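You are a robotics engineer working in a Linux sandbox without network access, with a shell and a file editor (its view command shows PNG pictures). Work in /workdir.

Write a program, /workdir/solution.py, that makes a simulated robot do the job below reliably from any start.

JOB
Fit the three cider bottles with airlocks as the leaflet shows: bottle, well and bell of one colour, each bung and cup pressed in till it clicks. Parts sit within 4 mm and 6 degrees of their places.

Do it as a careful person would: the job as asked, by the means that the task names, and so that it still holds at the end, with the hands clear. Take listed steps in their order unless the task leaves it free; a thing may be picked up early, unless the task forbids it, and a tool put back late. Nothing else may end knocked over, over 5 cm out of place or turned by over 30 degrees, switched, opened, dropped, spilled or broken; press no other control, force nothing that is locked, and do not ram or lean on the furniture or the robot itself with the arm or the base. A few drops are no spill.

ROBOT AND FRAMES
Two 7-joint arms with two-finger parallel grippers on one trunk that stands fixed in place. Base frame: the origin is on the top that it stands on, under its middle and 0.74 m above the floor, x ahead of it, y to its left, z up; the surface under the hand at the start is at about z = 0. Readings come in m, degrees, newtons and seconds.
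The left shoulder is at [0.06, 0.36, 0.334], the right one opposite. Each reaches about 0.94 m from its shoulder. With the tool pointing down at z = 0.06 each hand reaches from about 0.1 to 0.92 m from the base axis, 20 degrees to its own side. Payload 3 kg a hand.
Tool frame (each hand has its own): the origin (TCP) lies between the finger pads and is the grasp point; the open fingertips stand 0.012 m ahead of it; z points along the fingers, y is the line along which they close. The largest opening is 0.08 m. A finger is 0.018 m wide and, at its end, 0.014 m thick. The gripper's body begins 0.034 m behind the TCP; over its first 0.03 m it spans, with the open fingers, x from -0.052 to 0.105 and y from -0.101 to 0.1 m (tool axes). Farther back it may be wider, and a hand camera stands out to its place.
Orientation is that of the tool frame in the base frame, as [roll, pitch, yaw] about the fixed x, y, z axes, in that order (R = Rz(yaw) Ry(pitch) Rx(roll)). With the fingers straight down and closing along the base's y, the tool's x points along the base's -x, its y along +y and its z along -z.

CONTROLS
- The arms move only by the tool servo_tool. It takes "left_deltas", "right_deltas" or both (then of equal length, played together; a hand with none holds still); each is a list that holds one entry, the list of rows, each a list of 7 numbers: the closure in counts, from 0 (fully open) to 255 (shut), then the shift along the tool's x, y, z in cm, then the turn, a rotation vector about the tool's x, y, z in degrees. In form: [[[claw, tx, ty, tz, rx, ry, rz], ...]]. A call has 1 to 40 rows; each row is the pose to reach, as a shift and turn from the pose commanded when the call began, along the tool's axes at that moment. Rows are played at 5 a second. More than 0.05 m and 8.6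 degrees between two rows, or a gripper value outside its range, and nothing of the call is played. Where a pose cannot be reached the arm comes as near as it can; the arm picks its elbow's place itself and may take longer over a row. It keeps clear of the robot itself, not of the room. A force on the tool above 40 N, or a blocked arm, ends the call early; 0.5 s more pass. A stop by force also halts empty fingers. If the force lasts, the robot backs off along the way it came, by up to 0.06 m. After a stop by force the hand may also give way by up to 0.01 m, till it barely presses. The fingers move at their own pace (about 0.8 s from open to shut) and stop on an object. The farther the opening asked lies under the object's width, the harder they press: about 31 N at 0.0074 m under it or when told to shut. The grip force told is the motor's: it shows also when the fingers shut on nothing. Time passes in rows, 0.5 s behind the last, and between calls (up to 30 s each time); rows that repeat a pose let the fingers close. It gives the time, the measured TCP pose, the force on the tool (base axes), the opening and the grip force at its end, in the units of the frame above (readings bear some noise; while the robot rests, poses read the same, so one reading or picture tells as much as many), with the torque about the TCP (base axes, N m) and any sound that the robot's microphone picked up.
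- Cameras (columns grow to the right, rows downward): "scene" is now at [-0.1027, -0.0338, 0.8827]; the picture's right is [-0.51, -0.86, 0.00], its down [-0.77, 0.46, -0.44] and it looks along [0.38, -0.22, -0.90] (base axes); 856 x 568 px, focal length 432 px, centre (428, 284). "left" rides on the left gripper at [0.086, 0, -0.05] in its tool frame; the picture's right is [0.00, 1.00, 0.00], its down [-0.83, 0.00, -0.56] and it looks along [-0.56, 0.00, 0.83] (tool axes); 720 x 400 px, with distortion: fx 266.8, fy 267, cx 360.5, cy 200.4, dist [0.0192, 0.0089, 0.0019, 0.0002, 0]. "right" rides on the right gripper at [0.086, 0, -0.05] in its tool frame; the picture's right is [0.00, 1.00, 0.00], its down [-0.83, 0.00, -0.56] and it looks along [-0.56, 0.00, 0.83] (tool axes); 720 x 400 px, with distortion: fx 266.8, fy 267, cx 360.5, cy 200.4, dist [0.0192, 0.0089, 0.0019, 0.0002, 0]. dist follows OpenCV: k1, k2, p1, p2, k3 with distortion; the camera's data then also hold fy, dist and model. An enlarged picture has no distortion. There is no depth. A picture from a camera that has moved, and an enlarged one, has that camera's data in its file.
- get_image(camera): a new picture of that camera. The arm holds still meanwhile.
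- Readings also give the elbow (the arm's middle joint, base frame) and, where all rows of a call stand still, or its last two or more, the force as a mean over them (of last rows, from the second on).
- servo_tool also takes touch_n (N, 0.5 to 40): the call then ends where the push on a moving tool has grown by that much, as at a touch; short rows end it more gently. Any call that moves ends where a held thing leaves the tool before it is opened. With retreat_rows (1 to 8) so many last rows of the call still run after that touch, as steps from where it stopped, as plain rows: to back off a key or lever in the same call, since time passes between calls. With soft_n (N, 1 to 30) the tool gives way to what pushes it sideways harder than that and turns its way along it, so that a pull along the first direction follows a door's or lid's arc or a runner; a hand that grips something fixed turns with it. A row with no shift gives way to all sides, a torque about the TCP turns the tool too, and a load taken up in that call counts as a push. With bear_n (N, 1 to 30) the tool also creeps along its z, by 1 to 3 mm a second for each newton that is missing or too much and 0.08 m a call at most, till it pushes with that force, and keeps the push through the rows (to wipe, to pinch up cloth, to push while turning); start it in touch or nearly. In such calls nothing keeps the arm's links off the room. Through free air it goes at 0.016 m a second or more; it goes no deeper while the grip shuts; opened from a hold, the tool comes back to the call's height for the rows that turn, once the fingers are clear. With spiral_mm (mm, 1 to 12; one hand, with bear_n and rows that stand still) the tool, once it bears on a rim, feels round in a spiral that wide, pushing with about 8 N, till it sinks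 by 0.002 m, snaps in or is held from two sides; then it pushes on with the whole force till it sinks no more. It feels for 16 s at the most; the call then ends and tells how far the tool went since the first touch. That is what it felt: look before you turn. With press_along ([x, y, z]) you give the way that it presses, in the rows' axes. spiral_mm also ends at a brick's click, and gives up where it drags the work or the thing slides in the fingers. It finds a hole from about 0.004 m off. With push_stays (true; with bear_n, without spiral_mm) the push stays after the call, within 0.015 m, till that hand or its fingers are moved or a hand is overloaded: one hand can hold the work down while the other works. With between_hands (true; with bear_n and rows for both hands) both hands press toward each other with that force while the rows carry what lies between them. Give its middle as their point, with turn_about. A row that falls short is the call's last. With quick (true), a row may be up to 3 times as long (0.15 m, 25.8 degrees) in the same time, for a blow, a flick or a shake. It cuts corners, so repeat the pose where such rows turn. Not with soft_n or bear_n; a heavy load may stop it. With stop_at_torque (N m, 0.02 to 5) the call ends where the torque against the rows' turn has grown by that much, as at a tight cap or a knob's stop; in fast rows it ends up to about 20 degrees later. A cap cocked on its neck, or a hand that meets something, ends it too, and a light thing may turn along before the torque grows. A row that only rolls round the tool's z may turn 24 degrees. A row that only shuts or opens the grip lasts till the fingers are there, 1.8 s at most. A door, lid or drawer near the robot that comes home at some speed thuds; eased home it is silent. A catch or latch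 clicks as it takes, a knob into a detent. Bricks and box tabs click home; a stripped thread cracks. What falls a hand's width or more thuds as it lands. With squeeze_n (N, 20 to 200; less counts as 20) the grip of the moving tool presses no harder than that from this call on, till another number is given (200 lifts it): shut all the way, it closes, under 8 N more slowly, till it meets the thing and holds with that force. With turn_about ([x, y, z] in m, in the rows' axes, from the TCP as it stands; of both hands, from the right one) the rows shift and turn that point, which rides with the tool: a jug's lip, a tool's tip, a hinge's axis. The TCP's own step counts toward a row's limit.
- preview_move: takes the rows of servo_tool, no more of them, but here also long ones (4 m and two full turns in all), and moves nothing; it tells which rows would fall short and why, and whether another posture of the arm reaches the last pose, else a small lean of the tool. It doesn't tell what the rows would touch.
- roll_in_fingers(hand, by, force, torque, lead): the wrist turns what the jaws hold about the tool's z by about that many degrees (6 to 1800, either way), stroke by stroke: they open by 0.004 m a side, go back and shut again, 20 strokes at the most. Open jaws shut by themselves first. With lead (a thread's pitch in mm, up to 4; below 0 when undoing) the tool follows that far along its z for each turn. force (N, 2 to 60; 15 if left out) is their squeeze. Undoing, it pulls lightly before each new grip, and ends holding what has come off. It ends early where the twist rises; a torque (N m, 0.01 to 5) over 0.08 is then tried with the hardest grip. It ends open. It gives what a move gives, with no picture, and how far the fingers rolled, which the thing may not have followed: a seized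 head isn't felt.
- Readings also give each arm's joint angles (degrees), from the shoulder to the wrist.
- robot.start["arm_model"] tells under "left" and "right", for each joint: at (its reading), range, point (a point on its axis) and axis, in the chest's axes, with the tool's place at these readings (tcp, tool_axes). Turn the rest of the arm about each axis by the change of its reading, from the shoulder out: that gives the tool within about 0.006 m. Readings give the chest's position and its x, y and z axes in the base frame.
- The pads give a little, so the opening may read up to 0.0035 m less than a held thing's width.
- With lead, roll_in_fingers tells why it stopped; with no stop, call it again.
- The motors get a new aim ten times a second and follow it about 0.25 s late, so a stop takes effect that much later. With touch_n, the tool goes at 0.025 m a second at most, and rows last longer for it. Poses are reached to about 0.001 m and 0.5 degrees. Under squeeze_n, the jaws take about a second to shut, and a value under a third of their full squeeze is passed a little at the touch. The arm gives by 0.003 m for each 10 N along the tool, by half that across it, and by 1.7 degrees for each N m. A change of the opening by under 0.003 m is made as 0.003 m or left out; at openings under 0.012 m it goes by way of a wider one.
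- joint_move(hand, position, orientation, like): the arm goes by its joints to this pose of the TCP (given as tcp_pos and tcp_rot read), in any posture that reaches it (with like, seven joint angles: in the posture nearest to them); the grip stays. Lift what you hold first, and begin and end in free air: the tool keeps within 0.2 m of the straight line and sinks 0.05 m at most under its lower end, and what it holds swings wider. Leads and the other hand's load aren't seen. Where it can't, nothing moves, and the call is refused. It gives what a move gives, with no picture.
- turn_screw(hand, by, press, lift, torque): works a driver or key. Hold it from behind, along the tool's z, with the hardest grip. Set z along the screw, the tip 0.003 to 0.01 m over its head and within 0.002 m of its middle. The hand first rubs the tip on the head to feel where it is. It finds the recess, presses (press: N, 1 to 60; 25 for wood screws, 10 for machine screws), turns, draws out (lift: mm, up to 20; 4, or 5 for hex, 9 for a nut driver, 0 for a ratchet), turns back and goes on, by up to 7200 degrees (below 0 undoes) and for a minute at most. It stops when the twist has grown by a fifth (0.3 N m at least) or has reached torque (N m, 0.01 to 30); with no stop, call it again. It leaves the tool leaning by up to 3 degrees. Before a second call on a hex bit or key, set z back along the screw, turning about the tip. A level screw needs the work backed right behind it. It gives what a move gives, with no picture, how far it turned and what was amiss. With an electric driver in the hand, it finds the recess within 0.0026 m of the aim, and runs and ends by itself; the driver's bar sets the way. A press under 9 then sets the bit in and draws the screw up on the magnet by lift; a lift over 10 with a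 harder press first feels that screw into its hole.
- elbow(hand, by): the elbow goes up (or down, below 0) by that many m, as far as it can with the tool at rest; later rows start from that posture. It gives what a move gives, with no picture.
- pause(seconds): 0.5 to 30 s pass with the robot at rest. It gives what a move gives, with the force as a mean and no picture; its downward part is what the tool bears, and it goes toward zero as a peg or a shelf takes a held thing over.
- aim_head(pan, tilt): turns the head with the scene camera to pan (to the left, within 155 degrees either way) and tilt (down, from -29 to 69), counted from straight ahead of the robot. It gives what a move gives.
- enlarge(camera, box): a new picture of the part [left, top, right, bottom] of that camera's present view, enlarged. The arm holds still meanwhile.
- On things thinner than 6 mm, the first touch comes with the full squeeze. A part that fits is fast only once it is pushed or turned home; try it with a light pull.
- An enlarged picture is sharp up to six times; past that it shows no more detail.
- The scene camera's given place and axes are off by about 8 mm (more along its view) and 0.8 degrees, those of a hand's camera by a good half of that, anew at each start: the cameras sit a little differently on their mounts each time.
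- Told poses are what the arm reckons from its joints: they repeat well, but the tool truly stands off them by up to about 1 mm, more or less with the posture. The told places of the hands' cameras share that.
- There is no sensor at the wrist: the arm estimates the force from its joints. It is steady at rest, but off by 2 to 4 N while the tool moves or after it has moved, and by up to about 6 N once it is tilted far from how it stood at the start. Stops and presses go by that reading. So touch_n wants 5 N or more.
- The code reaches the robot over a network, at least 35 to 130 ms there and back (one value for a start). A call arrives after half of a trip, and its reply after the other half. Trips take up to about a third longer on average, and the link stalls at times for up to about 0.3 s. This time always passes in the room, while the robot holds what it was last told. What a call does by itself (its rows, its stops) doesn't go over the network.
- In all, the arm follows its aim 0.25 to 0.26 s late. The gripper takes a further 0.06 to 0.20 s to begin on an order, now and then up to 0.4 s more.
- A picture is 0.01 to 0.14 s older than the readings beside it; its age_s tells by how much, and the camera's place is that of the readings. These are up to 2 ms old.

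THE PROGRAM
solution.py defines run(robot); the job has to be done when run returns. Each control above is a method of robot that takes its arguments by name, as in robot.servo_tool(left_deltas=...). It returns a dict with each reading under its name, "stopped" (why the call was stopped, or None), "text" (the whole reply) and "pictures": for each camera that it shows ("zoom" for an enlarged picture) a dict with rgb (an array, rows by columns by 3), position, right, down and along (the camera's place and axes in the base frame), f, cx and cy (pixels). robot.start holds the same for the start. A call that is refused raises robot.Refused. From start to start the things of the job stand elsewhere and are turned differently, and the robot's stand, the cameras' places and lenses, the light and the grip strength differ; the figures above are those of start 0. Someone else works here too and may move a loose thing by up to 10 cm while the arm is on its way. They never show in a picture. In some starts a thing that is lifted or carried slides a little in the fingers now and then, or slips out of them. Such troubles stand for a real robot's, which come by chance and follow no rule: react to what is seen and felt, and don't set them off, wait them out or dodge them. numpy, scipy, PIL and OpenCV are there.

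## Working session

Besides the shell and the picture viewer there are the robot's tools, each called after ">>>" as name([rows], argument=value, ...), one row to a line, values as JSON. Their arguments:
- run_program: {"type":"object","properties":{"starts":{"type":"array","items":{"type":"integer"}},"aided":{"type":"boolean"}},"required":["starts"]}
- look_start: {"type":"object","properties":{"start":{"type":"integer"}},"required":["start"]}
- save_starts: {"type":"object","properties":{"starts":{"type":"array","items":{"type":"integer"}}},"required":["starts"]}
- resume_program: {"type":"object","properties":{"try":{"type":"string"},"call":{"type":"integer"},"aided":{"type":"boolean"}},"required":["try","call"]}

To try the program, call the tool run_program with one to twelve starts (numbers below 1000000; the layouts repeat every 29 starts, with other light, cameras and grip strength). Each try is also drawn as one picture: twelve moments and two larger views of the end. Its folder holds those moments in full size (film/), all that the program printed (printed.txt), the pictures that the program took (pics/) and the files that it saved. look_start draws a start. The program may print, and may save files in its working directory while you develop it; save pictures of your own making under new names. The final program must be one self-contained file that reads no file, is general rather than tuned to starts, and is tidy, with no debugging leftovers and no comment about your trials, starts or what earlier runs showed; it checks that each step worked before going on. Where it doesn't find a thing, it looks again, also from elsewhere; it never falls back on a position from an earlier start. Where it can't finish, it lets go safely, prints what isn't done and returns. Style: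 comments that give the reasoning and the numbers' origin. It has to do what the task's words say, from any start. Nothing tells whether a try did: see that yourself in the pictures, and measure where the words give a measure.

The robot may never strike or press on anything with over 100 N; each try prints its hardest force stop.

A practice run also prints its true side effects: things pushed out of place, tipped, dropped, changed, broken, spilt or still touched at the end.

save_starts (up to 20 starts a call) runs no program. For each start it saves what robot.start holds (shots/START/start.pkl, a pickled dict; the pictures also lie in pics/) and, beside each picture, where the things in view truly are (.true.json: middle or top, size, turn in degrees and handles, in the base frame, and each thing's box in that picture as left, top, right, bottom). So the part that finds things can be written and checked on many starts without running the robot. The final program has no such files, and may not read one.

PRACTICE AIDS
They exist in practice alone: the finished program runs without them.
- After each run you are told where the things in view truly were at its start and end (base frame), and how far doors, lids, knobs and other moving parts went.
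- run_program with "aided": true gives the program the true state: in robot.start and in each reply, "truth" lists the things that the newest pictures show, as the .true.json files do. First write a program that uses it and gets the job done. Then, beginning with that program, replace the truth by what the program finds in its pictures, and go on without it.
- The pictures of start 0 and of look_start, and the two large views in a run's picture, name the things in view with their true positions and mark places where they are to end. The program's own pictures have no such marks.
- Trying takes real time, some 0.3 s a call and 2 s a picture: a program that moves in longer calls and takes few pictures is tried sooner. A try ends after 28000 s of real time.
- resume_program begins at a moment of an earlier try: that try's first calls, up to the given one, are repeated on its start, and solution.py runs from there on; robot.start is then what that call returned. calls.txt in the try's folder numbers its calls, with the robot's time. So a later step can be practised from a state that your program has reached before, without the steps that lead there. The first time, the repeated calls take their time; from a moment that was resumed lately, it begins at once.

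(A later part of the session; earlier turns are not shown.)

```bash
cd /workdir; cat src/a_head.py src/b_kin.py src/c_things.py
```

```text
import contextlib
import copy
import functools
import heapq
import itertools
import math
import re
from collections import namedtuple

import cv2
import numpy as np
from scipy.optimize import least_squares
from scipy.sparse.csgraph import dijkstra
from scipy.spatial.distance import cdist
from scipy.spatial.transform import Rotation

UP = np.array([0.0, 0.0, 1.0])
SIDES = ("left", "right")


def unit(v):
    v = np.asarray(v, float)
    return v / np.maximum(np.linalg.norm(v, axis=-1, keepdims=True), 1e-12)


def turn(axis, degrees):
    return Rotation.from_rotvec(unit(axis) * math.radians(degrees)).as_matrix()


def angle_between(a, b):
    return math.degrees(math.acos(np.clip(unit(a) @ unit(b), -1, 1)))


def pose(R, p):
    T = np.zeros(np.broadcast_shapes(np.shape(R)[:-2], np.shape(p)[:-1]) + (4, 4))
    T[..., :3, :3], T[..., :3, 3], T[..., 3, 3] = R, p, 1
    return T


def shifted(T, d):
    """The pose T moved by d along the base axes."""
    return pose(T[..., :3, :3], T[..., :3, 3] + d)


def apply(T, points):
    return np.asarray(points) @ T[:3, :3].T + T[:3, 3]


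def across(axis):
    """Two unit vectors square to the axis and to each other."""
    u = unit(np.cross(axis, UP if abs(axis[2]) < 0.9 else [1.0, 0, 0]))
    return u, np.cross(axis, u)


def pointing(axis):
    """A rotation that takes z to the axis."""
    return np.stack([*across(axis), axis], 1)


# ---------------------------------------------------------------- kinematics
# Link table (modified Denavit-Hartenberg: a, d, twist) as read off robot.start["arm_model"].
LINKS = [(0, 0.334, 0), (0, 0, -90), (0, 0.316, 90), (0.0825, 0, 90),
         (-0.0825, 0.384, -90), (0, 0, 90), (0.088, 0.207, 90)]
BASE = {"left": np.array([0.06, 0.36, 0.0]), "right": np.array([0.06, -0.36, 0.0])}
# Table angle = sign * reading + offset; the left arm counts its rolling joints the other way round.
SIGN = {"left": np.array([-1, 1, -1, -1, -1, -1, -1]), "right": np.array([1, 1, 1, -1, 1, -1, 1])}
OFFSET = np.array([0, 0, 0, 0, 0, 180, 180])
Q_LOW = np.array([-164, -99, -164, 6, -164, -33, -209.0])
Q_HIGH = np.array([164, 99, 164, 174, 164, 179, 119.0])


def link(i, theta):
    a, d, twist = LINKS[i]
    ca, sa = round(math.cos(math.radians(twist))), round(math.sin(math.radians(twist)))
    c, s = np.cos(theta), np.sin(theta)
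    T = np.zeros(np.shape(theta) + (4, 4))
    T[..., 0, 0], T[..., 0, 1], T[..., 0, 3] = c, -s, a
    T[..., 1, 0], T[..., 1, 1], T[..., 1, 2], T[..., 1, 3] = s * ca, c * ca, -sa, -sa * d
    T[..., 2, 0], T[..., 2, 1], T[..., 2, 2], T[..., 2, 3] = s * sa, c * sa, ca, ca * d
    T[..., 3, 3] = 1
    return T


def frames(side, q):
    """The seven link frames for joint readings q (..., 7); the last one is the tool's."""
    theta = np.radians(SIGN[side] * np.asarray(q, float) + OFFSET)
    T, out = pose(np.eye(3), BASE[side]), []
    for i in range(7):
        T = T @ link(i, theta[..., i])
        out.append(T)
    return np.stack(out, -3)


def postures(side, T, last):
    """Closed-form inverse kinematics: for tool poses T (..., 4, 4) and readings of the last joint
    (...), the four postures (..., 4, 7), NaN where there is none within the joints' ranges."""
    t7 = np.radians(SIGN[side][6] * last + OFFSET[6])
    T6 = T @ np.linalg.inv(link(6, t7))
    R6 = T6[..., :3, :3]
    v = np.einsum("...ji,...j->...i", R6, BASE[side] + [0, 0, LINKS[0][1]] - T6[..., :3, 3])
    d3, a, d5 = LINKS[2][1], LINKS[3][0], LINKS[4][1]
    upper, fore = math.hypot(d3, a), math.hypot(d5, a)
    out = []
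    with np.errstate(invalid="ignore"):
        # The distance from shoulder to wrist fixes the elbow, ...
        inner = np.arccos((upper ** 2 + fore ** 2 - (v ** 2).sum(-1)) / (2 * upper * fore))
        t4 = inner + math.atan2(d3, a) + math.atan2(d5, a) - 2 * np.pi
        wx = a - a * np.cos(t4) - d3 * np.sin(t4)
        wy = -d5 + a * np.sin(t4) - d3 * np.cos(t4)
        # ... the shoulder's bearing from the wrist fixes joints 5 and 6, and the rest turns the shoulder.
        s5 = np.arcsin(v[..., 2] / wx)
        for t5 in (s5, np.pi - s5):
            t6 = np.arctan2(wy, wx * np.cos(t5)) - np.arctan2(v[..., 1], v[..., 0])
            R = R6 @ np.swapaxes((link(3, t4) @ link(4, t5) @ link(5, t6))[..., :3, :3], -1, -2)
            for k in (1, -1):
                t1 = np.arctan2(k * R[..., 1, 2], k * R[..., 0, 2])
                t2 = k * np.arccos(np.clip(R[..., 2, 2], -1, 1))
                t3 = np.arctan2(k * R[..., 2, 1], -k * R[..., 2, 0])
                out.append(np.stack(np.broadcast_arrays(t1, t2, t3, t4, t5, t6, t7), -1))
        q = (np.degrees(np.stack(out, -2)) - OFFSET) * SIGN[side]
        q = (q - Q_LOW) % 360 + Q_LOW
        q[~(q <= Q_HIGH).all(-1)] = np.nan
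    return q

# ---------------------------------------------------------------- shapes
class Solid:
    """A solid that is given by a plane outline in mm; distances to the outline are kept in a table."""

    def __init__(self, outline, cell):
        self.outline, self.cell = np.array(outline, float) / 1000, cell
        self.low, self.high = self.outline.min(0) - 0.03, self.outline.max(0) + 0.03
        axes = [np.arange(a, b + cell, cell) for a, b in zip(self.low, self.high)]
        p = np.stack(np.meshgrid(*axes, indexing="ij"), -1)
        distance, inside = np.full(p.shape[:2], np.inf), np.zeros(p.shape[:2], bool)
        for a, b in zip(self.outline, np.roll(self.outline, -1, 0)):
            if a[1] != b[1]:
                crossing = a[0] + (p[..., 1] - a[1]) * (b[0] - a[0]) / (b[1] - a[1])
                inside ^= ((a[1] > p[..., 1]) != (b[1] > p[..., 1])) & (p[..., 0] < crossing)
            if a[0] or b[0]:
                t = np.clip((p - a) @ (b - a) / ((b - a) @ (b - a)), 0, 1)
                distance = np.minimum(distance, np.linalg.norm(p - a - t[..., None] * (b - a), axis=-1))
        self.table = np.where(inside, -distance, distance)

    def plane_distance(self, u, v):
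        p = np.stack([u, v], -1)
        near = np.clip(p, self.low, self.high)
        index = np.rint((near - self.low) / self.cell).astype(int)
        d = self.table[index[..., 0], index[..., 1]]
        return np.where(d > 0, np.sqrt(d ** 2 + ((p - near) ** 2).sum(-1)), d)


class Lathe(Solid):
    """An outline (radius, height), run anticlockwise and turned about z."""

    def __init__(self, outline, cell=0.0004):
        super().__init__(outline, cell)
        r, (h0, h1) = self.outline[:, 0].max(), (self.outline[:, 1].min(), self.outline[:, 1].max())
        self.box = np.array([[-r, -r, h0], [r, r, h1]])

    def distance(self, p):
        return self.plane_distance(np.hypot(p[..., 0], p[..., 1]), p[..., 2])

    def skin(self, spacing):
        """Points all over its surface."""
        rings = []
        for a, b in zip(self.outline, np.roll(self.outline, -1, 0)):
            for r, h in np.linspace(a, b, 1 + int(np.linalg.norm(b - a) / spacing), endpoint=False):
                angles = np.linspace(0, 2 * np.pi, 1 + int(2 * np.pi * r / spacing), endpoint=False)
                rings.append(np.stack([r * np.cos(angles), r * np.sin(angles), np.full_like(angles, h)], 1))
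        return np.concatenate(rings)

    def edges(self, eye, spacing):
        """Points and tangents on the lines that a picture from the eye may show: the rings at the
        outline's corners, and the two limbs of each cone between them."""
        points, tangents = [], []
        before, after = np.roll(self.outline, 1, 0), np.roll(self.outline, -1, 0)
        for last, (r, h), (r2, h2) in zip(before, self.outline, after):
            if r > 0 and (r2, h2) != (r, h) and angle_between([r, h] - last, [r2 - r, h2 - h]) > 25:
                a = np.linspace(0, 2 * np.pi, max(8, int(2 * np.pi * r / spacing)), endpoint=False)
                points.append(np.stack([r * np.cos(a), r * np.sin(a), np.full_like(a, h)], 1))
                tangents.append(np.stack([-np.sin(a), np.cos(a), 0 * a], 1))
            if h2 > h and r > 0:
                cosine = (r + (eye[2] - h) * (r2 - r) / (h2 - h)) / max(math.hypot(eye[0], eye[1]), 1e-6)
                count = int(round(math.hypot(r2 - r, h2 - h) / spacing))
                for way in (1, -1) if abs(cosine) < 0.97 and count else ():
                    a = math.atan2(eye[1], eye[0]) + way * math.acos(cosine)
                    start = np.array([r * math.cos(a), r * math.sin(a), h])
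                    line = np.array([r2 * math.cos(a), r2 * math.sin(a), h2]) - start
                    points.append(start + (np.arange(count)[:, None] + 0.5) / count * line)
                    tangents.append(np.tile(unit(line), (count, 1)))
        return np.concatenate(points), np.concatenate(tangents)


class Prism(Solid):
    """An outline (x, z), drawn out along y to the given length in mm."""

    def __init__(self, outline, length):
        super().__init__(outline, 0.001)
        self.half = length / 2000
        (x0, z0), (x1, z1) = self.outline.min(0), self.outline.max(0)
        self.box = np.array([[x0, -self.half, z0], [x1, self.half, z1]])

    def distance(self, p):
        a, b = self.plane_distance(p[..., 0], p[..., 2]), np.abs(p[..., 1]) - self.half
        return np.hypot(np.maximum(a, 0), np.maximum(b, 0)) + np.minimum(np.maximum(a, b), 0)

    def edges(self, eye, spacing):
        points, tangents = [], []
        for (x, z), (x2, z2) in zip(self.outline, np.roll(self.outline, -1, 0)):
            for y, end in ((-self.half, (x2, -self.half, z2)), (self.half, (x2, self.half, z2)),
                           (-self.half, (x, self.half, z))):
                line = np.subtract(end, (x, y, z))
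                count = int(np.linalg.norm(line) / spacing / 2)
                points.append((x, y, z) + (np.arange(count)[:, None] + 0.5) / max(count, 1) * line)
                tangents.append(np.tile(unit(line), (count, 1)))
        return np.concatenate(points), np.concatenate(tangents)


def slab(width, length, height):
    return Prism([(-width / 2, 0), (width / 2, 0), (width / 2, height), (-width / 2, height)], length)


def tube(inner, outer, height):
    return Lathe([(inner, 0), (outer, 0), (outer, height), (inner, height)])


def at(solid, x=0.0, y=0.0, z=0.0):
    return solid, np.array([x, y, z])


# Sizes in mm, measured in close-up pictures. A part's z runs from its foot to its top, as it is fitted.
WELL = Lathe([(30.5, 0), (37.5, 0), (37.5, 30), (34, 30), (30.5, 25)])
WELL_PITCH, RACK_TOP, BOARD_TOP = 0.1, 0.016, 0.015
LABEL = 0.0745  # the height of the middle of a bottle's label
SOCKETS = ((-0.076, tube(9.5, 16, 16)), (-0.001, tube(12.5, 19, 16)), (0.074, tube(5, 12, 16)))
SOLIDS = {
    "bottle": [at(Lathe([(0, 0), (26, 0), (28.5, 5), (28.5, 103), (26, 118), (13, 148), (13, 158), (14.3, 160),
                         (14.3, 166), (13, 168), (0, 168)])), at(tube(28, 29, 51), z=LABEL - 0.0255)],
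    "bung": [at(Lathe([(4.7, 0), (7.3, 0), (9, 4), (9, 15), (15.5, 15), (15.5, 32), (6.2, 32), (4.7, 29)]))],
    "cup": [at(Lathe([(0, 0), (2.8, 0), (4.3, 3), (4.3, 15), (8.7, 15), (8.7, 23), (18.7, 31), (18.7, 77),
                      (16.5, 77), (16.5, 33), (0, 33)]))],
    "bell": [at(Lathe([(10, 0), (12, 0), (12, 22), (15.5, 28), (15.5, 36), (20.5, 36), (20.5, 40), (9, 40),
                       (9, 56), (0, 56), (0, 34), (10, 34)]))],
    "rack": [at(slab(110, 320, 16))] + [at(WELL, y=k * WELL_PITCH, z=RACK_TOP) for k in (-1, 0, 1)],
    "board": [at(slab(230, 230, 15))] + [at(s, x, y, BOARD_TOP) for x, s in SOCKETS for y in (-0.075, 0, 0.075)],
    "leaflet": [at(Prism([(-96, 0), (96, 0), (55, 265)], 420))],
    "foot": [at(Prism([(-155, 0), (75, 0), (75, 18), (-155, 18)], 190)),
             at(Prism([(-155, 0), (0, 0), (0, 140), (-60, 140), (-155, 85)], 150)),
             at(Lathe([(0, 0), (80, 0), (58, 140), (58, 270), (0, 270)], 0.002))],
    # The room round an arm's foot that the robot keeps both arms out of, as preview_move tells it.
    "guard": [at(Lathe([(0, 0), (105, 0), (105, 150), (96, 175), (96, 270), (0, 270)], 0.001))],
}
COLOURS = ("green", "yellow", "red")
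ORDER = ("bottle", "bung", "cup", "bell")  # the leaflet's steps
PUSH_FITS = ("bung", "cup")  # these click home, and have no colour
DEPTHS = {"bottle": 0.03, "bung": 0.015, "cup": 0.015, "bell": 0.036}  # how deep each sits in what is under it
BERTHS = {"leaflet": 0.008, "bottle": 0.008}  # extra room kept round what a touch would topple
GUARD = 0.025  # the robot stops this far short of its own links


class Thing:
    """Something on the table: its kind, its colour if that matters, and the pose T of its foot."""

    def __init__(self, kind, T, colour=None):
        self.kind, self.T, self.colour, self.solids = kind, T, colour, SOLIDS[kind]
        corners = np.concatenate([solid.box + offset for solid, offset in self.solids])
        self.middle, self.size = (corners.min(0) + corners.max(0)) / 2, np.ptp(corners, axis=0)
        self.radius = np.linalg.norm(self.size) / 2
        self.berth = BERTHS.get(kind, 0.0) if T[2, 3] < RACK_TOP / 2 else 0.0  # a well keeps a bottle from toppling

    def __str__(self):
        return f"{self.colour} {self.kind}" if self.colour else self.kind

    @property
    def centre(self):
        return apply(self.T, self.middle)

    @property
    def axis(self):
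        return unit(self.T[:3, 2])

    @property
    def toppled(self):
        return self.kind == "bottle" and angle_between(self.axis, UP) > 10

    def moved(self, T):
        return Thing(self.kind, T, self.colour)

    def distance(self, points):
        p = apply(np.linalg.inv(self.T), points)
        return np.min([solid.distance(p - offset) for solid, offset in self.solids], 0)

    def edges(self, eye, spacing):
        """Points and tangents, in the thing's own axes, on its lines as seen from the eye."""
        eye = apply(np.linalg.inv(self.T), eye)
        lines = [(solid.edges(eye - offset, spacing), offset) for solid, offset in self.solids]
        return np.concatenate([p + offset for (p, _), offset in lines]), np.concatenate([t for (_, t), _ in lines])

    def hides(self, points, eye):
        """Which of the points it hides from the eye, found by marching along the lines of sight."""
        hidden, rays = np.zeros(len(points), bool), unit(eye - points)
        nearest = ((self.centre - points) * rays).sum(1)
        aside = np.linalg.norm(points + rays * nearest[:, None] - self.centre, axis=1)
        close = np.flatnonzero((aside < self.radius) & (nearest > -self.radius))
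        way = np.maximum(nearest[close] - self.radius, 0.0015)
        stride = 0.001
        while len(close):
            d = self.distance(points[close] + rays[close] * way[:, None])
            hidden[close] = d < -0.0005
            way, stride = way + np.maximum(d, stride), stride + self.radius / 120
            going = ~hidden[close] & (way < nearest[close] + self.radius)
            close, way = close[going], way[going]
        return hidden


class Balls:
    """An obstacle made of spheres (x, y, z, radius)."""

    def __init__(self, balls, berth=GUARD):
        self.balls, self.berth = np.asarray(balls, float), berth
        self.centre = self.balls[:, :3].mean(0)
        self.radius = (np.linalg.norm(self.balls[:, :3] - self.centre, axis=1) + self.balls[:, 3]).max()

    def distance(self, points):
        return (cdist(points, self.balls[:, :3]) - self.balls[:, 3]).min(1)


def chain(start, end, count):
    return np.linspace(start, end, count).tolist()


# Spheres (x, y, z, radius) that cover the first six links of the right arm, each in its link's frame.
LINK_BALLS = [
    [(0, -0.07, 0, 0.062), (0, -0.04, -0.06, 0.06), (0, 0, -0.13, 0.06)],
    [(0, 0, 0.07, 0.062), (0, -0.06, 0.04, 0.06), (0, -0.12, 0.01, 0.06), (0, -0.18, 0, 0.058)],
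    [(0, 0, -0.08, 0.062), (0.04, 0.03, -0.035, 0.062), (0.0825, 0.058, 0, 0.06)],
    [(0, 0, 0.058, 0.06), (-0.04, 0.04, 0.03, 0.062), (-0.0825, 0.09, 0, 0.062)],
    [(0, 0, -0.23, 0.062), (0, 0.04, -0.18, 0.055), (0, 0.07, -0.135, 0.043), (0, 0.085, -0.09, 0.038),
     (0, 0.088, -0.045, 0.043), (0, 0.082, 0, 0.053)],
    [(0, 0, 0, 0.056), (0.045, 0.01, 0, 0.052), (0.088, 0.036, 0, 0.048), (0.088, -0.015, 0, 0.048)],
]
ARM_BALLS = np.concatenate(LINK_BALLS)
ARM_LINK = np.repeat(np.arange(6), [len(balls) for balls in LINK_BALLS])
# The left arm is its mirror image; the plane of the arm is square to the y and z of the links by turns.
MIRROR = {"left": np.where(ARM_LINK[:, None] % 2, [1, 1, -1], [1, -1, 1]), "right": 1}
# The gripper in tool axes: body, flange, the box opposite the camera, the camera and its stalk.
PALM_BALLS = np.array(
    chain((0, -0.085, -0.053, 0.02), (0, 0.085, -0.053, 0.02), 9)
    + chain((0, -0.075, -0.08, 0.029), (0, 0.075, -0.08, 0.029), 5)
    + [(0, 0, -0.135, 0.048), (0, -0.062, -0.13, 0.03), (0, 0.062, -0.13, 0.03)]
    + [(-0.043, y, z, 0.011) for y in (-0.008, 0.008) for z in (-0.052, -0.08)]
    + [(0.091, 0, -0.066, 0.026), (0.06, 0, -0.085, 0.014), (0.04, 0, -0.098, 0.014)])
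WIDEST = [0, 8, 9, 13, 15, 16, 21]  # those that stand out far enough to meet the own arm
# One finger, with y counted from its pad: 18 mm wide, 15 mm thick at the tip, 27 mm at the root.
FINGER_BALLS = np.array(
    [(x, y, z, 0.003) for x in (-0.0058, 0, 0.0058) for y in (0.003, 0.012) for z in (0.0095, 0.001, -0.007)]
    + [(0, 0.012, -0.017, 0.011), (0, 0.016, -0.028, 0.012)])
PAD, TIP = 0.003, 0.0125  # how far the pads' middle and the fingertips lie ahead of the TCP
FULL_OPEN = 0.08
# The post of the head, with its foot and bracket, and the head.
POST = Balls([(0, 0, 0.03, 0.052), (0.02, 0, 0.09, 0.045), (0.065, 0, 0.105, 0.035), (-0.11, 0, 0.88, 0.1)]
             + chain((-0.03, 0, 0.1, 0.045), (-0.15, 0, 0.83, 0.036), 16), 0.008)
FEET, GUARDS = ([Thing(kind, pose(np.eye(3), BASE[side])) for side in SIDES] for kind in ("foot", "guard"))


def hand_balls(opening, load=None):
    """The hand's spheres in tool axes; load is a Thing whose pose is given in those axes."""
    finger = FINGER_BALLS + [0, opening / 2, 0, 0]
    balls = [PALM_BALLS, finger, finger * [1, -1, 1, 1]]
    if load is not None:
        r, height = load.size[0] / 2, load.size[2]
        heights = np.linspace(r * 0.6, height - r * 0.6, 2 + int(height / r))
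        balls.append(np.c_[apply(load.T, np.outer(heights, UP)), np.full(len(heights), r * 1.15)])
    return np.concatenate(balls)


def carried(T, points):
    """Points (n, 3) taken along by each of the poses T (..., 4, 4)."""
    return points @ np.swapaxes(T[..., :3, :3], -1, -2) + T[..., None, :3, 3]


def arm_centres(side, F):
    """The centres of ARM_BALLS for link frames F."""
    centres = ARM_BALLS[:, :3] * MIRROR[side]
    return np.concatenate([carried(F[..., i, :, :], centres[ARM_LINK == i]) for i in range(6)], -2)


def body_balls(side, q, hand):
    """All spheres of one arm and its hand, in the base frame."""
    F = frames(side, q)
    return np.r_[np.c_[arm_centres(side, F), ARM_BALLS[:, 3]], np.c_[apply(F[6], hand[:, :3]), hand[:, 3]]]
```

```bash
cd /workdir; cat src/d_plan.py src/f_robot.py
```

```text
# ---------------------------------------------------------------- planning
HOME = np.array([0, -20, 0, 130, 0, 65, -45.0])  # elbow up, fingers down, the last joint at mid range
SPAN = np.array([90, 70, 90, 120, 90, 90, 150.0])  # how far from HOME a joint begins to look contorted
PACE = np.array([1, 1, 1, 1, 1, 1, 0.6])  # the last joint swings little, so its travel counts less
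PARKED = np.array([-55, -35, 0, 115, 0, 100, -45.0])  # swung to its own side, the hand over 0.5 m up
WALLS = np.array([0.76, 0.78])  # the room's walls stand beyond this x and y
FAR = 0.06  # gaps wider than this are all alike
# Tries at a route: how many postures to sample, the gap kept on the way (the arm follows a planned posture
# only to within some degrees), and by how much a narrower gap at an end has to widen with each degree.
ATTEMPTS = ((60, 0.03, 0.0005), (300, 0.03, 0.0005), (300, 0.02, 0.0002))


def shortfall(value, least, ample):
    """A cost that is 0 from ample on, grows to 1 at least, and is infinite below that."""
    with np.errstate(invalid="ignore"):
        return np.where(value >= least, np.clip((ample - value) / (ample - least), 0, 1) ** 2, np.inf)


def travel(a, b):
    return np.abs((a - b) * PACE).max(-1)


def posture_cost(q):
    """Keeps joints off their limits, and the arm from stretching out or folding the hand onto the forearm."""
    margin = np.minimum(q - np.maximum(Q_LOW, [-180, -180, -180, 25, -180, -180, -220]),
                        np.minimum(Q_HIGH, [180, 180, 180, 180, 180, 160, 180]) - q)
    cost = 2 * shortfall(margin, 2.5, 14).sum(-1) + 0.25 * (((q - HOME) / SPAN) ** 2).sum(-1)
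    return np.where(np.isnan(cost), np.inf, cost)


def slide(side, q, shift, steps=8):
    """The postures (steps, n, 7) through which servo_tool takes q (n, 7) when it shifts the tool in a
    straight line: it uses the least joint motion."""
    F = frames(side, q)
    start, path = F[:, 6], []
    for step in range(1, steps + 1):
        axes = F[..., :3, 2] * SIGN[side][:, None]
        J = np.concatenate([np.cross(axes, F[:, 6:, :3, 3] - F[..., :3, 3]), axes], -1)
        twist = 0.5 * np.cross(F[:, 6, :3, :3], start[:, :3, :3], axis=1).sum(-1)
        error = np.concatenate([start[:, :3, 3] + shift * step / steps - F[:, 6, :3, 3], twist], -1)
        gain = np.linalg.solve(np.swapaxes(J, 1, 2) @ J + 1e-5 * np.eye(6), error[..., None])
        q = q + np.degrees(J @ gain)[..., 0]
        F = frames(side, q)
        path.append(q)
    path = np.array(path)
    path[:, np.linalg.norm(start[:, :3, 3] + shift - F[:, 6, :3, 3], axis=1) > 0.006] = np.nan
    return path


def shortest_way(nodes, free):
    """The postures that lead from the first of the nodes to the second, or None. An edge is checked only
    once it lies on the shortest way; each stop costs like 20 degrees."""
    length = cdist(nodes * PACE, nodes * PACE) ** 1.2 + 20 ** 1.2
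    length[0, 1], checked = np.inf, set()
    for _ in range(200):
        far, before = dijkstra(length, indices=0, return_predecessors=True)
        if np.isinf(far[1]):
            break
        way = [1]
        while way[0]:
            way.insert(0, before[way[0]])
        for i, j in zip(way, way[1:]):
            if (i, j) not in checked and not free(nodes[i], nodes[j]):
                length[i, j] = length[j, i] = np.inf
                break
            checked.add((i, j))
        else:
            return list(nodes[way[1:]])
    return None


class Scope:
    """What one arm can do among the obstacles, while the other arm stands as the spheres other tell.
    The tool poses in failed have gone wrong before, and delay is the cost of bringing this arm into play."""

    def __init__(self, side, obstacles, other, failed=(), delay=0.0):
        self.side, self.obstacles, self.other, self.failed, self.delay = side, obstacles, other, failed, delay

    def without(self, *things):
        return Scope(self.side, [o for o in self.obstacles if o not in things], self.other, self.failed, self.delay)

    def misgivings(self, T):
        """A cost for tool poses that are much like one that has failed."""
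        cost = np.zeros(len(T))
        for F in self.failed:
            alike = (T[:, :3, :3] * F[:3, :3]).sum((1, 2)) > 1 + 2 * math.cos(math.radians(25))
            cost += 3 * (alike & (np.linalg.norm(T[:, :3, 3] - F[:3, 3], axis=1) < 0.015))
        return cost

    def gap(self, centres, radii, trust=1.0):
        """The least distance to any obstacle of each set of spheres (..., n, 3). The table's height is known
        better than any place, so its distance may be counted trust times."""
        p, r = centres.reshape(-1, 3), np.broadcast_to(radii, centres.shape[:-1]).ravel()
        gap = np.minimum(np.minimum((p[:, 2] - r) * trust, (WALLS - p[:, :2]).min(1) - r), FAR)
        square = (p ** 2).sum(1)
        for thing in filter(None, (POST, *GUARDS, self.other, *self.obstacles)):
            c = thing.centre
            near = np.flatnonzero(square - 2 * (p @ c) + c @ c < (thing.radius + FAR + r) ** 2)
            if len(near):
                gap[near] = np.minimum(gap[near], thing.distance(p[near]) - r[near] - thing.berth)
        return gap.reshape(centres.shape[:-1]).min(-1)

    def hand_gap(self, T, hand, trust=1.0):
        return self.gap(carried(T, hand[:, :3]), hand[:, 3], trust)

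    def arm_gap(self, q, trust=1.0):
        """The least distance of the links to the obstacles, of the palm to the other arm, and of the wrist and
        palm to the own arm. The robot guards against the last itself, so that may be counted trust times."""
        F = frames(self.side, q)
        links, radii = arm_centres(self.side, F), ARM_BALLS[:, 3]
        palm, palm_radii = carried(F[..., 6, :, :], PALM_BALLS[WIDEST, :3]), PALM_BALLS[WIDEST, 3]
        gap = self.gap(links[..., ARM_LINK >= 2, :], radii[ARM_LINK >= 2])
        d = self.other.distance(palm.reshape(-1, 3)).reshape(palm.shape[:-1]) - palm_radii - self.other.berth
        gap = np.minimum(gap, d.min(-1))
        for a, ra, near, slack in ((palm, palm_radii, ARM_LINK <= 1, -0.015), (palm, palm_radii, ARM_LINK == 4, 0.015),
                                   (links[..., ARM_LINK >= 4, :], radii[ARM_LINK >= 4], ARM_LINK <= 1, -0.005)):
            d = np.linalg.norm(a[..., None, :] - links[..., None, near, :], axis=-1) - ra[:, None] - radii[near]
            gap = np.minimum(gap, trust * (d.min((-1, -2)) + slack))
        return gap

    def arm_cost(self, q):
        cost = posture_cost(q)
        fine = np.isfinite(cost)
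        if fine.any():
            cost[fine] += 2 * shortfall(self.arm_gap(q[fine]), 0.008, 0.045)
        return cost

    def reach(self, T, shifts=(), keep=2):
        """The best postures for the tool poses T (n, 4, 4) from which the tool can also make each of the
        straight shifts (n, 3). Returns the index of the pose, the cost, and the posture at the pose and at
        the end of each shift."""
        q = postures(self.side, T[:, None], np.arange(-200, 115, 9.0)).reshape(len(T), -1, 7)
        cost = posture_cost(q)
        best = np.argsort(cost, 1)[:, :14]
        q = np.take_along_axis(q, best[..., None], 1)
        cost = self.arm_cost(q)
        best = np.argsort(cost, 1)[:, :keep]
        index, rank = np.nonzero(np.isfinite(np.take_along_axis(cost, best, 1)))
        q, cost = q[index, best[index, rank]], cost[index, best[index, rank]]
        ends = [q]
        for shift in shifts:
            path = slide(self.side, q, np.broadcast_to(shift, (len(T), 3))[index])
            cost = np.maximum(cost, self.arm_cost(path[1::2]).max(0))
            ends.append(path[-1])
        fine = np.isfinite(cost)
        return index[fine], cost[fine], np.array(ends)[:, fine]

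    def route(self, start, goal, hand, upright=None):
        """Postures that lead from start to goal by straight lines of the joints, or None. The tool-axes
        direction upright, if given, stays within 15 degrees of the vertical."""
        def gaps(q):
            T = frames(self.side, q)[..., 6, :, :]
            gap = np.minimum(self.arm_gap(q, 3), self.hand_gap(T, hand))
            return gap if upright is None else np.where(T[..., 2, :3] @ upright > math.cos(0.26), gap, -1)

        def clear(q):
            # Near both ends the gap is what it is, and has to widen from there.
            near = np.minimum(start_gap + widening * travel(q, start), goal_gap + widening * travel(q, goal))
            return gaps(q) >= np.minimum(near - 0.002, transit)

        def free(a, b):
            return clear(np.linspace(a, b, 2 + int(travel(a, b) / 2.5))).all()

        start_gap, goal_gap = gaps(np.array([start, goal]))
        rng = np.random.default_rng(0)
        for count, transit, widening in ATTEMPTS:
            if free(start, goal):
                return [goal]
            nodes = self.stepping_stones(start, goal, count, rng)
            way = shortest_way(np.concatenate([[start, goal], nodes[clear(nodes)]]), free)
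            if way:
                return way
        return None

    def stepping_stones(self, start, goal, count, rng):
        """Postures to go by: raised from both ends, raised from the line between them, and strewn about it."""
        ends = np.repeat([start, goal], 6, 0)
        raised = slide(self.side, ends, np.outer(np.tile(np.arange(1, 7) * 0.05, 2), UP))[-1]
        between = start + rng.random((count, 1)) * (goal - start)
        strewn = between + rng.random((count, 1)) * (HOME - between) * 0.6 + rng.normal(0, 14, (count, 7))
        T = frames(self.side, np.where(rng.random((count, 1)) < 0.5, start, goal))[:, 6]
        spun = Rotation.from_rotvec(np.outer(rng.normal(0, 1.0, count), UP)).as_matrix() @ T[:, :3, :3]
        places = frames(self.side, between)[:, 6, :3, 3] + rng.normal(0, 0.07, (count, 3))
        places[:, 2] = rng.uniform(0.3, 0.55, count)
        q = postures(self.side, pose(spun, places)[:, None], np.arange(-200, 115, 9.0)).reshape(count, -1, 7)
        level = q[np.arange(count), np.argmin(posture_cost(q) + np.nan_to_num(travel(q, between[:, None])) / 60, 1)]
        nodes = np.concatenate([raised, strewn, level])
        return nodes[np.isfinite(posture_cost(nodes))]


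# ---------------------------------------------------------------- one arm
class Trouble(Exception):
    """A step did not go as planned; near is where a part that it lost was last."""

    def __init__(self, text, near=None):
        super().__init__(text)
        self.near = near


class Refusal(Trouble):
    """The robot has refused a call, and nothing has moved."""


# The hand camera in tool axes (right, down, along; place), its picture's size and focal length.
CAMERA = pose(np.array([[0, 1, 0], unit([-0.83, 0, -0.56]), unit([-0.56, 0, 0.83])]).T, [0.086, 0, -0.05])
WIDTH, HEIGHT, FOCAL = 720, 400, 267
TOUCH = 8  # N: clear of the 2 to 6 N by which the arm's estimate is off


def euler(R):
    """Roll, pitch and yaw in degrees, in a form that holds with the pitch at 90 degrees too."""
    yaw = math.atan2(R[1, 0], R[0, 0])
    R = turn(UP, -math.degrees(yaw)) @ R
    return [math.degrees(a) for a in (math.atan2(-R[1, 2], R[1, 1]), math.atan2(-R[2, 0], R[0, 0]), yaw)]


class Arm:
    def __init__(self, robot, side, readings):
        self.robot, self.side, self.readings = robot, side, readings
        self.claw = 0
        self.hold = None  # how the fingers took their part
        self.load = None  # that part, with its pose in tool axes as last measured
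        self.clicks = 0  # heard so far
        self.mount = np.eye(4)  # how the camera truly stands off its told pose
        self.grey = np.ones(3, np.float32)  # the tint that grey has in its pictures

    def read(self, name):
        return np.array(self.readings[f"{self.side}_{name}"], float)

    @property
    def T(self):
        return pose(Rotation.from_euler("xyz", self.read("tcp_rot"), degrees=True).as_matrix(), self.read("tcp_pos"))

    @property
    def q(self):
        return self.read("joint angles")

    @property
    def opening(self):
        return float(self.read("gripper_width"))

    @property
    def force(self):
        return self.read("contact_force")

    @property
    def carried(self):
        """The held part, with its pose in the base frame."""
        return self.load.moved(self.T @ self.load.T)

    @property
    def hand(self):
        return hand_balls(self.opening, self.load)

    @property
    def gripping(self):
        """Whether the fingers press, and not on each other: nothing here is thinner than a cup's stem, 8 mm."""
        return self.opening > 0.004 and self.read("grip_force") > 1.0

    def ask(self, control, **arguments):
        try:
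            return getattr(self.robot, control)(**arguments)
        except self.robot.Refused as refusal:
            raise Refusal(f"{control} is refused for the {self.side} arm: {refusal}") from None

    def call(self, control, **arguments):
        """A call that moves the arm. It keeps the readings, and notices clicks and the loss of a held part."""
        reply = self.ask(control, **arguments)
        self.readings.update(reply)
        self.clicks += bool(re.search("^heard.*(snap|click)", reply["text"], re.MULTILINE))
        if self.load and not self.gripping:
            part, self.load = self.carried, None
            raise Trouble(f"the {part} has slipped from the fingers", part.centre)
        return reply

    def rows(self, T, step):
        """servo_tool's rows for a straight line to the pose T; 7 degrees a row is within its limit."""
        D = np.linalg.inv(self.T) @ T
        shift, twist = D[:3, 3], Rotation.from_matrix(D[:3, :3]).as_rotvec(degrees=True)
        count = min(40, 1 + int(max(np.linalg.norm(shift) / step, np.linalg.norm(twist) / 7)))
        rows = [[self.claw] + (np.r_[shift * 100, twist] * (i + 1) / count).tolist() for i in range(count)]
        return {f"{self.side}_deltas": [rows]}

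    def glide(self, T, step=0.025, **options):
        return self.call("servo_tool", **self.rows(T, step), **options)

    def rise(self, height, step=0.015, **options):
        return self.glide(shifted(self.T, height * UP), step, **options)

    def press(self, force, floor):
        """Pushes straight down, step by step, till a click is heard, the push has grown to that force or the
        TCP is at the height floor; then takes the push off. The arm gives by 0.15 mm a newton or more, so a
        step of that size cannot overshoot."""
        top, rest, clicks, sent = self.T[2, 3], self.force[2], self.clicks, 0.0
        while self.clicks == clicks and self.force[2] - rest < force and self.T[2, 3] > floor and sent < 0.03:
            step = np.clip((force + 1 - self.force[2] + rest) * 0.00015, 0.001, 0.003)
            sent += step
            if self.rise(-step)["stopped"]:
                return
        self.rise(sent - (top - self.T[2, 3]))

    def creep(self, T, touch=TOUCH + 4):
        """A straight move among things: it must be in reach, and must not meet anything. Rows of 3 mm keep
        the push small in the quarter second that a stop takes."""
        if "every row is in reach" not in self.ask("preview_move", **self.rows(T, 0.02))["text"]:
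            raise Trouble(f"the {self.side} arm cannot move straight on")
        reply = self.glide(T, 0.003, touch_n=touch)
        if np.linalg.norm(self.T[:3, 3] - T[:3, 3]) > 0.003:
            raise Trouble(f"the {self.side} hand was held up: {reply['stopped']}")
        return reply

    def stay(self, **options):
        return self.call("servo_tool", **{f"{self.side}_deltas": [[[self.claw] + [0] * 6] * 2]}, **options)

    def grip(self, opening):
        self.claw = int(round(255 * (1 - min(opening, FULL_OPEN) / FULL_OPEN)))
        return self.call("servo_tool", **{f"{self.side}_deltas": [[[self.claw] + [0] * 6]]})

    def close_on(self, hold):
        """Closes the fingers for that hold, and tells whether they have met what they should."""
        if hold.pinch:
            # The fingertips feel their way down to the well's rim and keep a hair above it. They close only
            # 2.5 mm on the rubber, which gives about 4 N: a harder grip squeezes it out.
            self.rise(-0.0045, 0.001, touch_n=6)
            self.rise(0.0003)
            self.grip(hold.width - 0.0025)
        else:
            self.grip(0)
        # Rubber gives by a quarter, and a part that is taken by a corner may turn to a narrower width.
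        return self.gripping and 0.35 * hold.width < self.opening < hold.width + 0.004

    def swing(self, goal):
        """Moves the joints in a straight line to the goal. joint_move keeps to the posture asked only
        over short ways, hence the steps of at most 18 degrees and 0.12 m."""
        start, done, stride = self.q, 0.0, 1.0
        way = frames(self.side, np.linspace(start, goal, 12))[:, 6, :3, 3]
        length = max(travel(start, goal) / 18, np.linalg.norm(np.diff(way, axis=0), axis=1).sum() / 0.12, 0.01)
        while done < 1:
            ahead = done + (1 - done) / math.ceil((1 - done) * length / stride)
            q = start + ahead * (goal - start)
            T = frames(self.side, q)[6]
            try:
                reply = self.call("joint_move", hand=self.side, position=T[:3, 3].tolist(),
                                  orientation=euler(T[:3, :3]), like=q.tolist())
            except Refusal:
                if stride > 0.3:
                    stride /= 2
                    continue
                # Over so short a way, a straight line of the tool is much the same.
                reply = self.creep(T)
            elbows = frames(self.side, [q, self.q])[:, 3, :3, 3]
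            if reply["stopped"] or np.linalg.norm(elbows[0] - elbows[1]) > 0.08:
                raise Trouble(f"the {self.side} arm did not arrive as planned")
            done = ahead + 1e-9

    def picture(self, box):
        """The part of the hand camera's view in the box; enlarged pictures are free of distortion."""
        return self.ask("enlarge", camera=self.side, box=[float(v) for v in box])["pictures"]["zoom"]

    def box_round(self, point, radius):
        """The box, of the picture's own shape, that holds a sphere."""
        x, y, z = apply(np.linalg.inv(self.T @ CAMERA), point)
        z = max(z, 0.03)
        half = np.clip(FOCAL * radius * math.hypot(y, z) / z ** 2, HEIGHT / 12, HEIGHT / 2)
        half = np.array([half * WIDTH / HEIGHT, half])
        middle = np.clip([WIDTH / 2 + FOCAL * x / z, HEIGHT / 2 + FOCAL * y / z], half, [WIDTH, HEIGHT] - half)
        return np.r_[middle - half, middle + half]


def looking(eye, target, rolls):
    """Tool poses that show the target from the eye, in the middle of the part of the picture that the
    fingers leave free (10 degrees above its centre). At roll 0 the picture's down is away from the robot."""
    along = unit(np.subtract(target, eye))
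    right = unit(np.cross([1.0, 0, 0], along))
    R = np.stack([right, np.cross(along, right), along], 1)
    return np.array([pose(R @ turn(UP, roll) @ turn([1, 0, 0], -10), eye) for roll in rolls]) @ np.linalg.inv(CAMERA)
```

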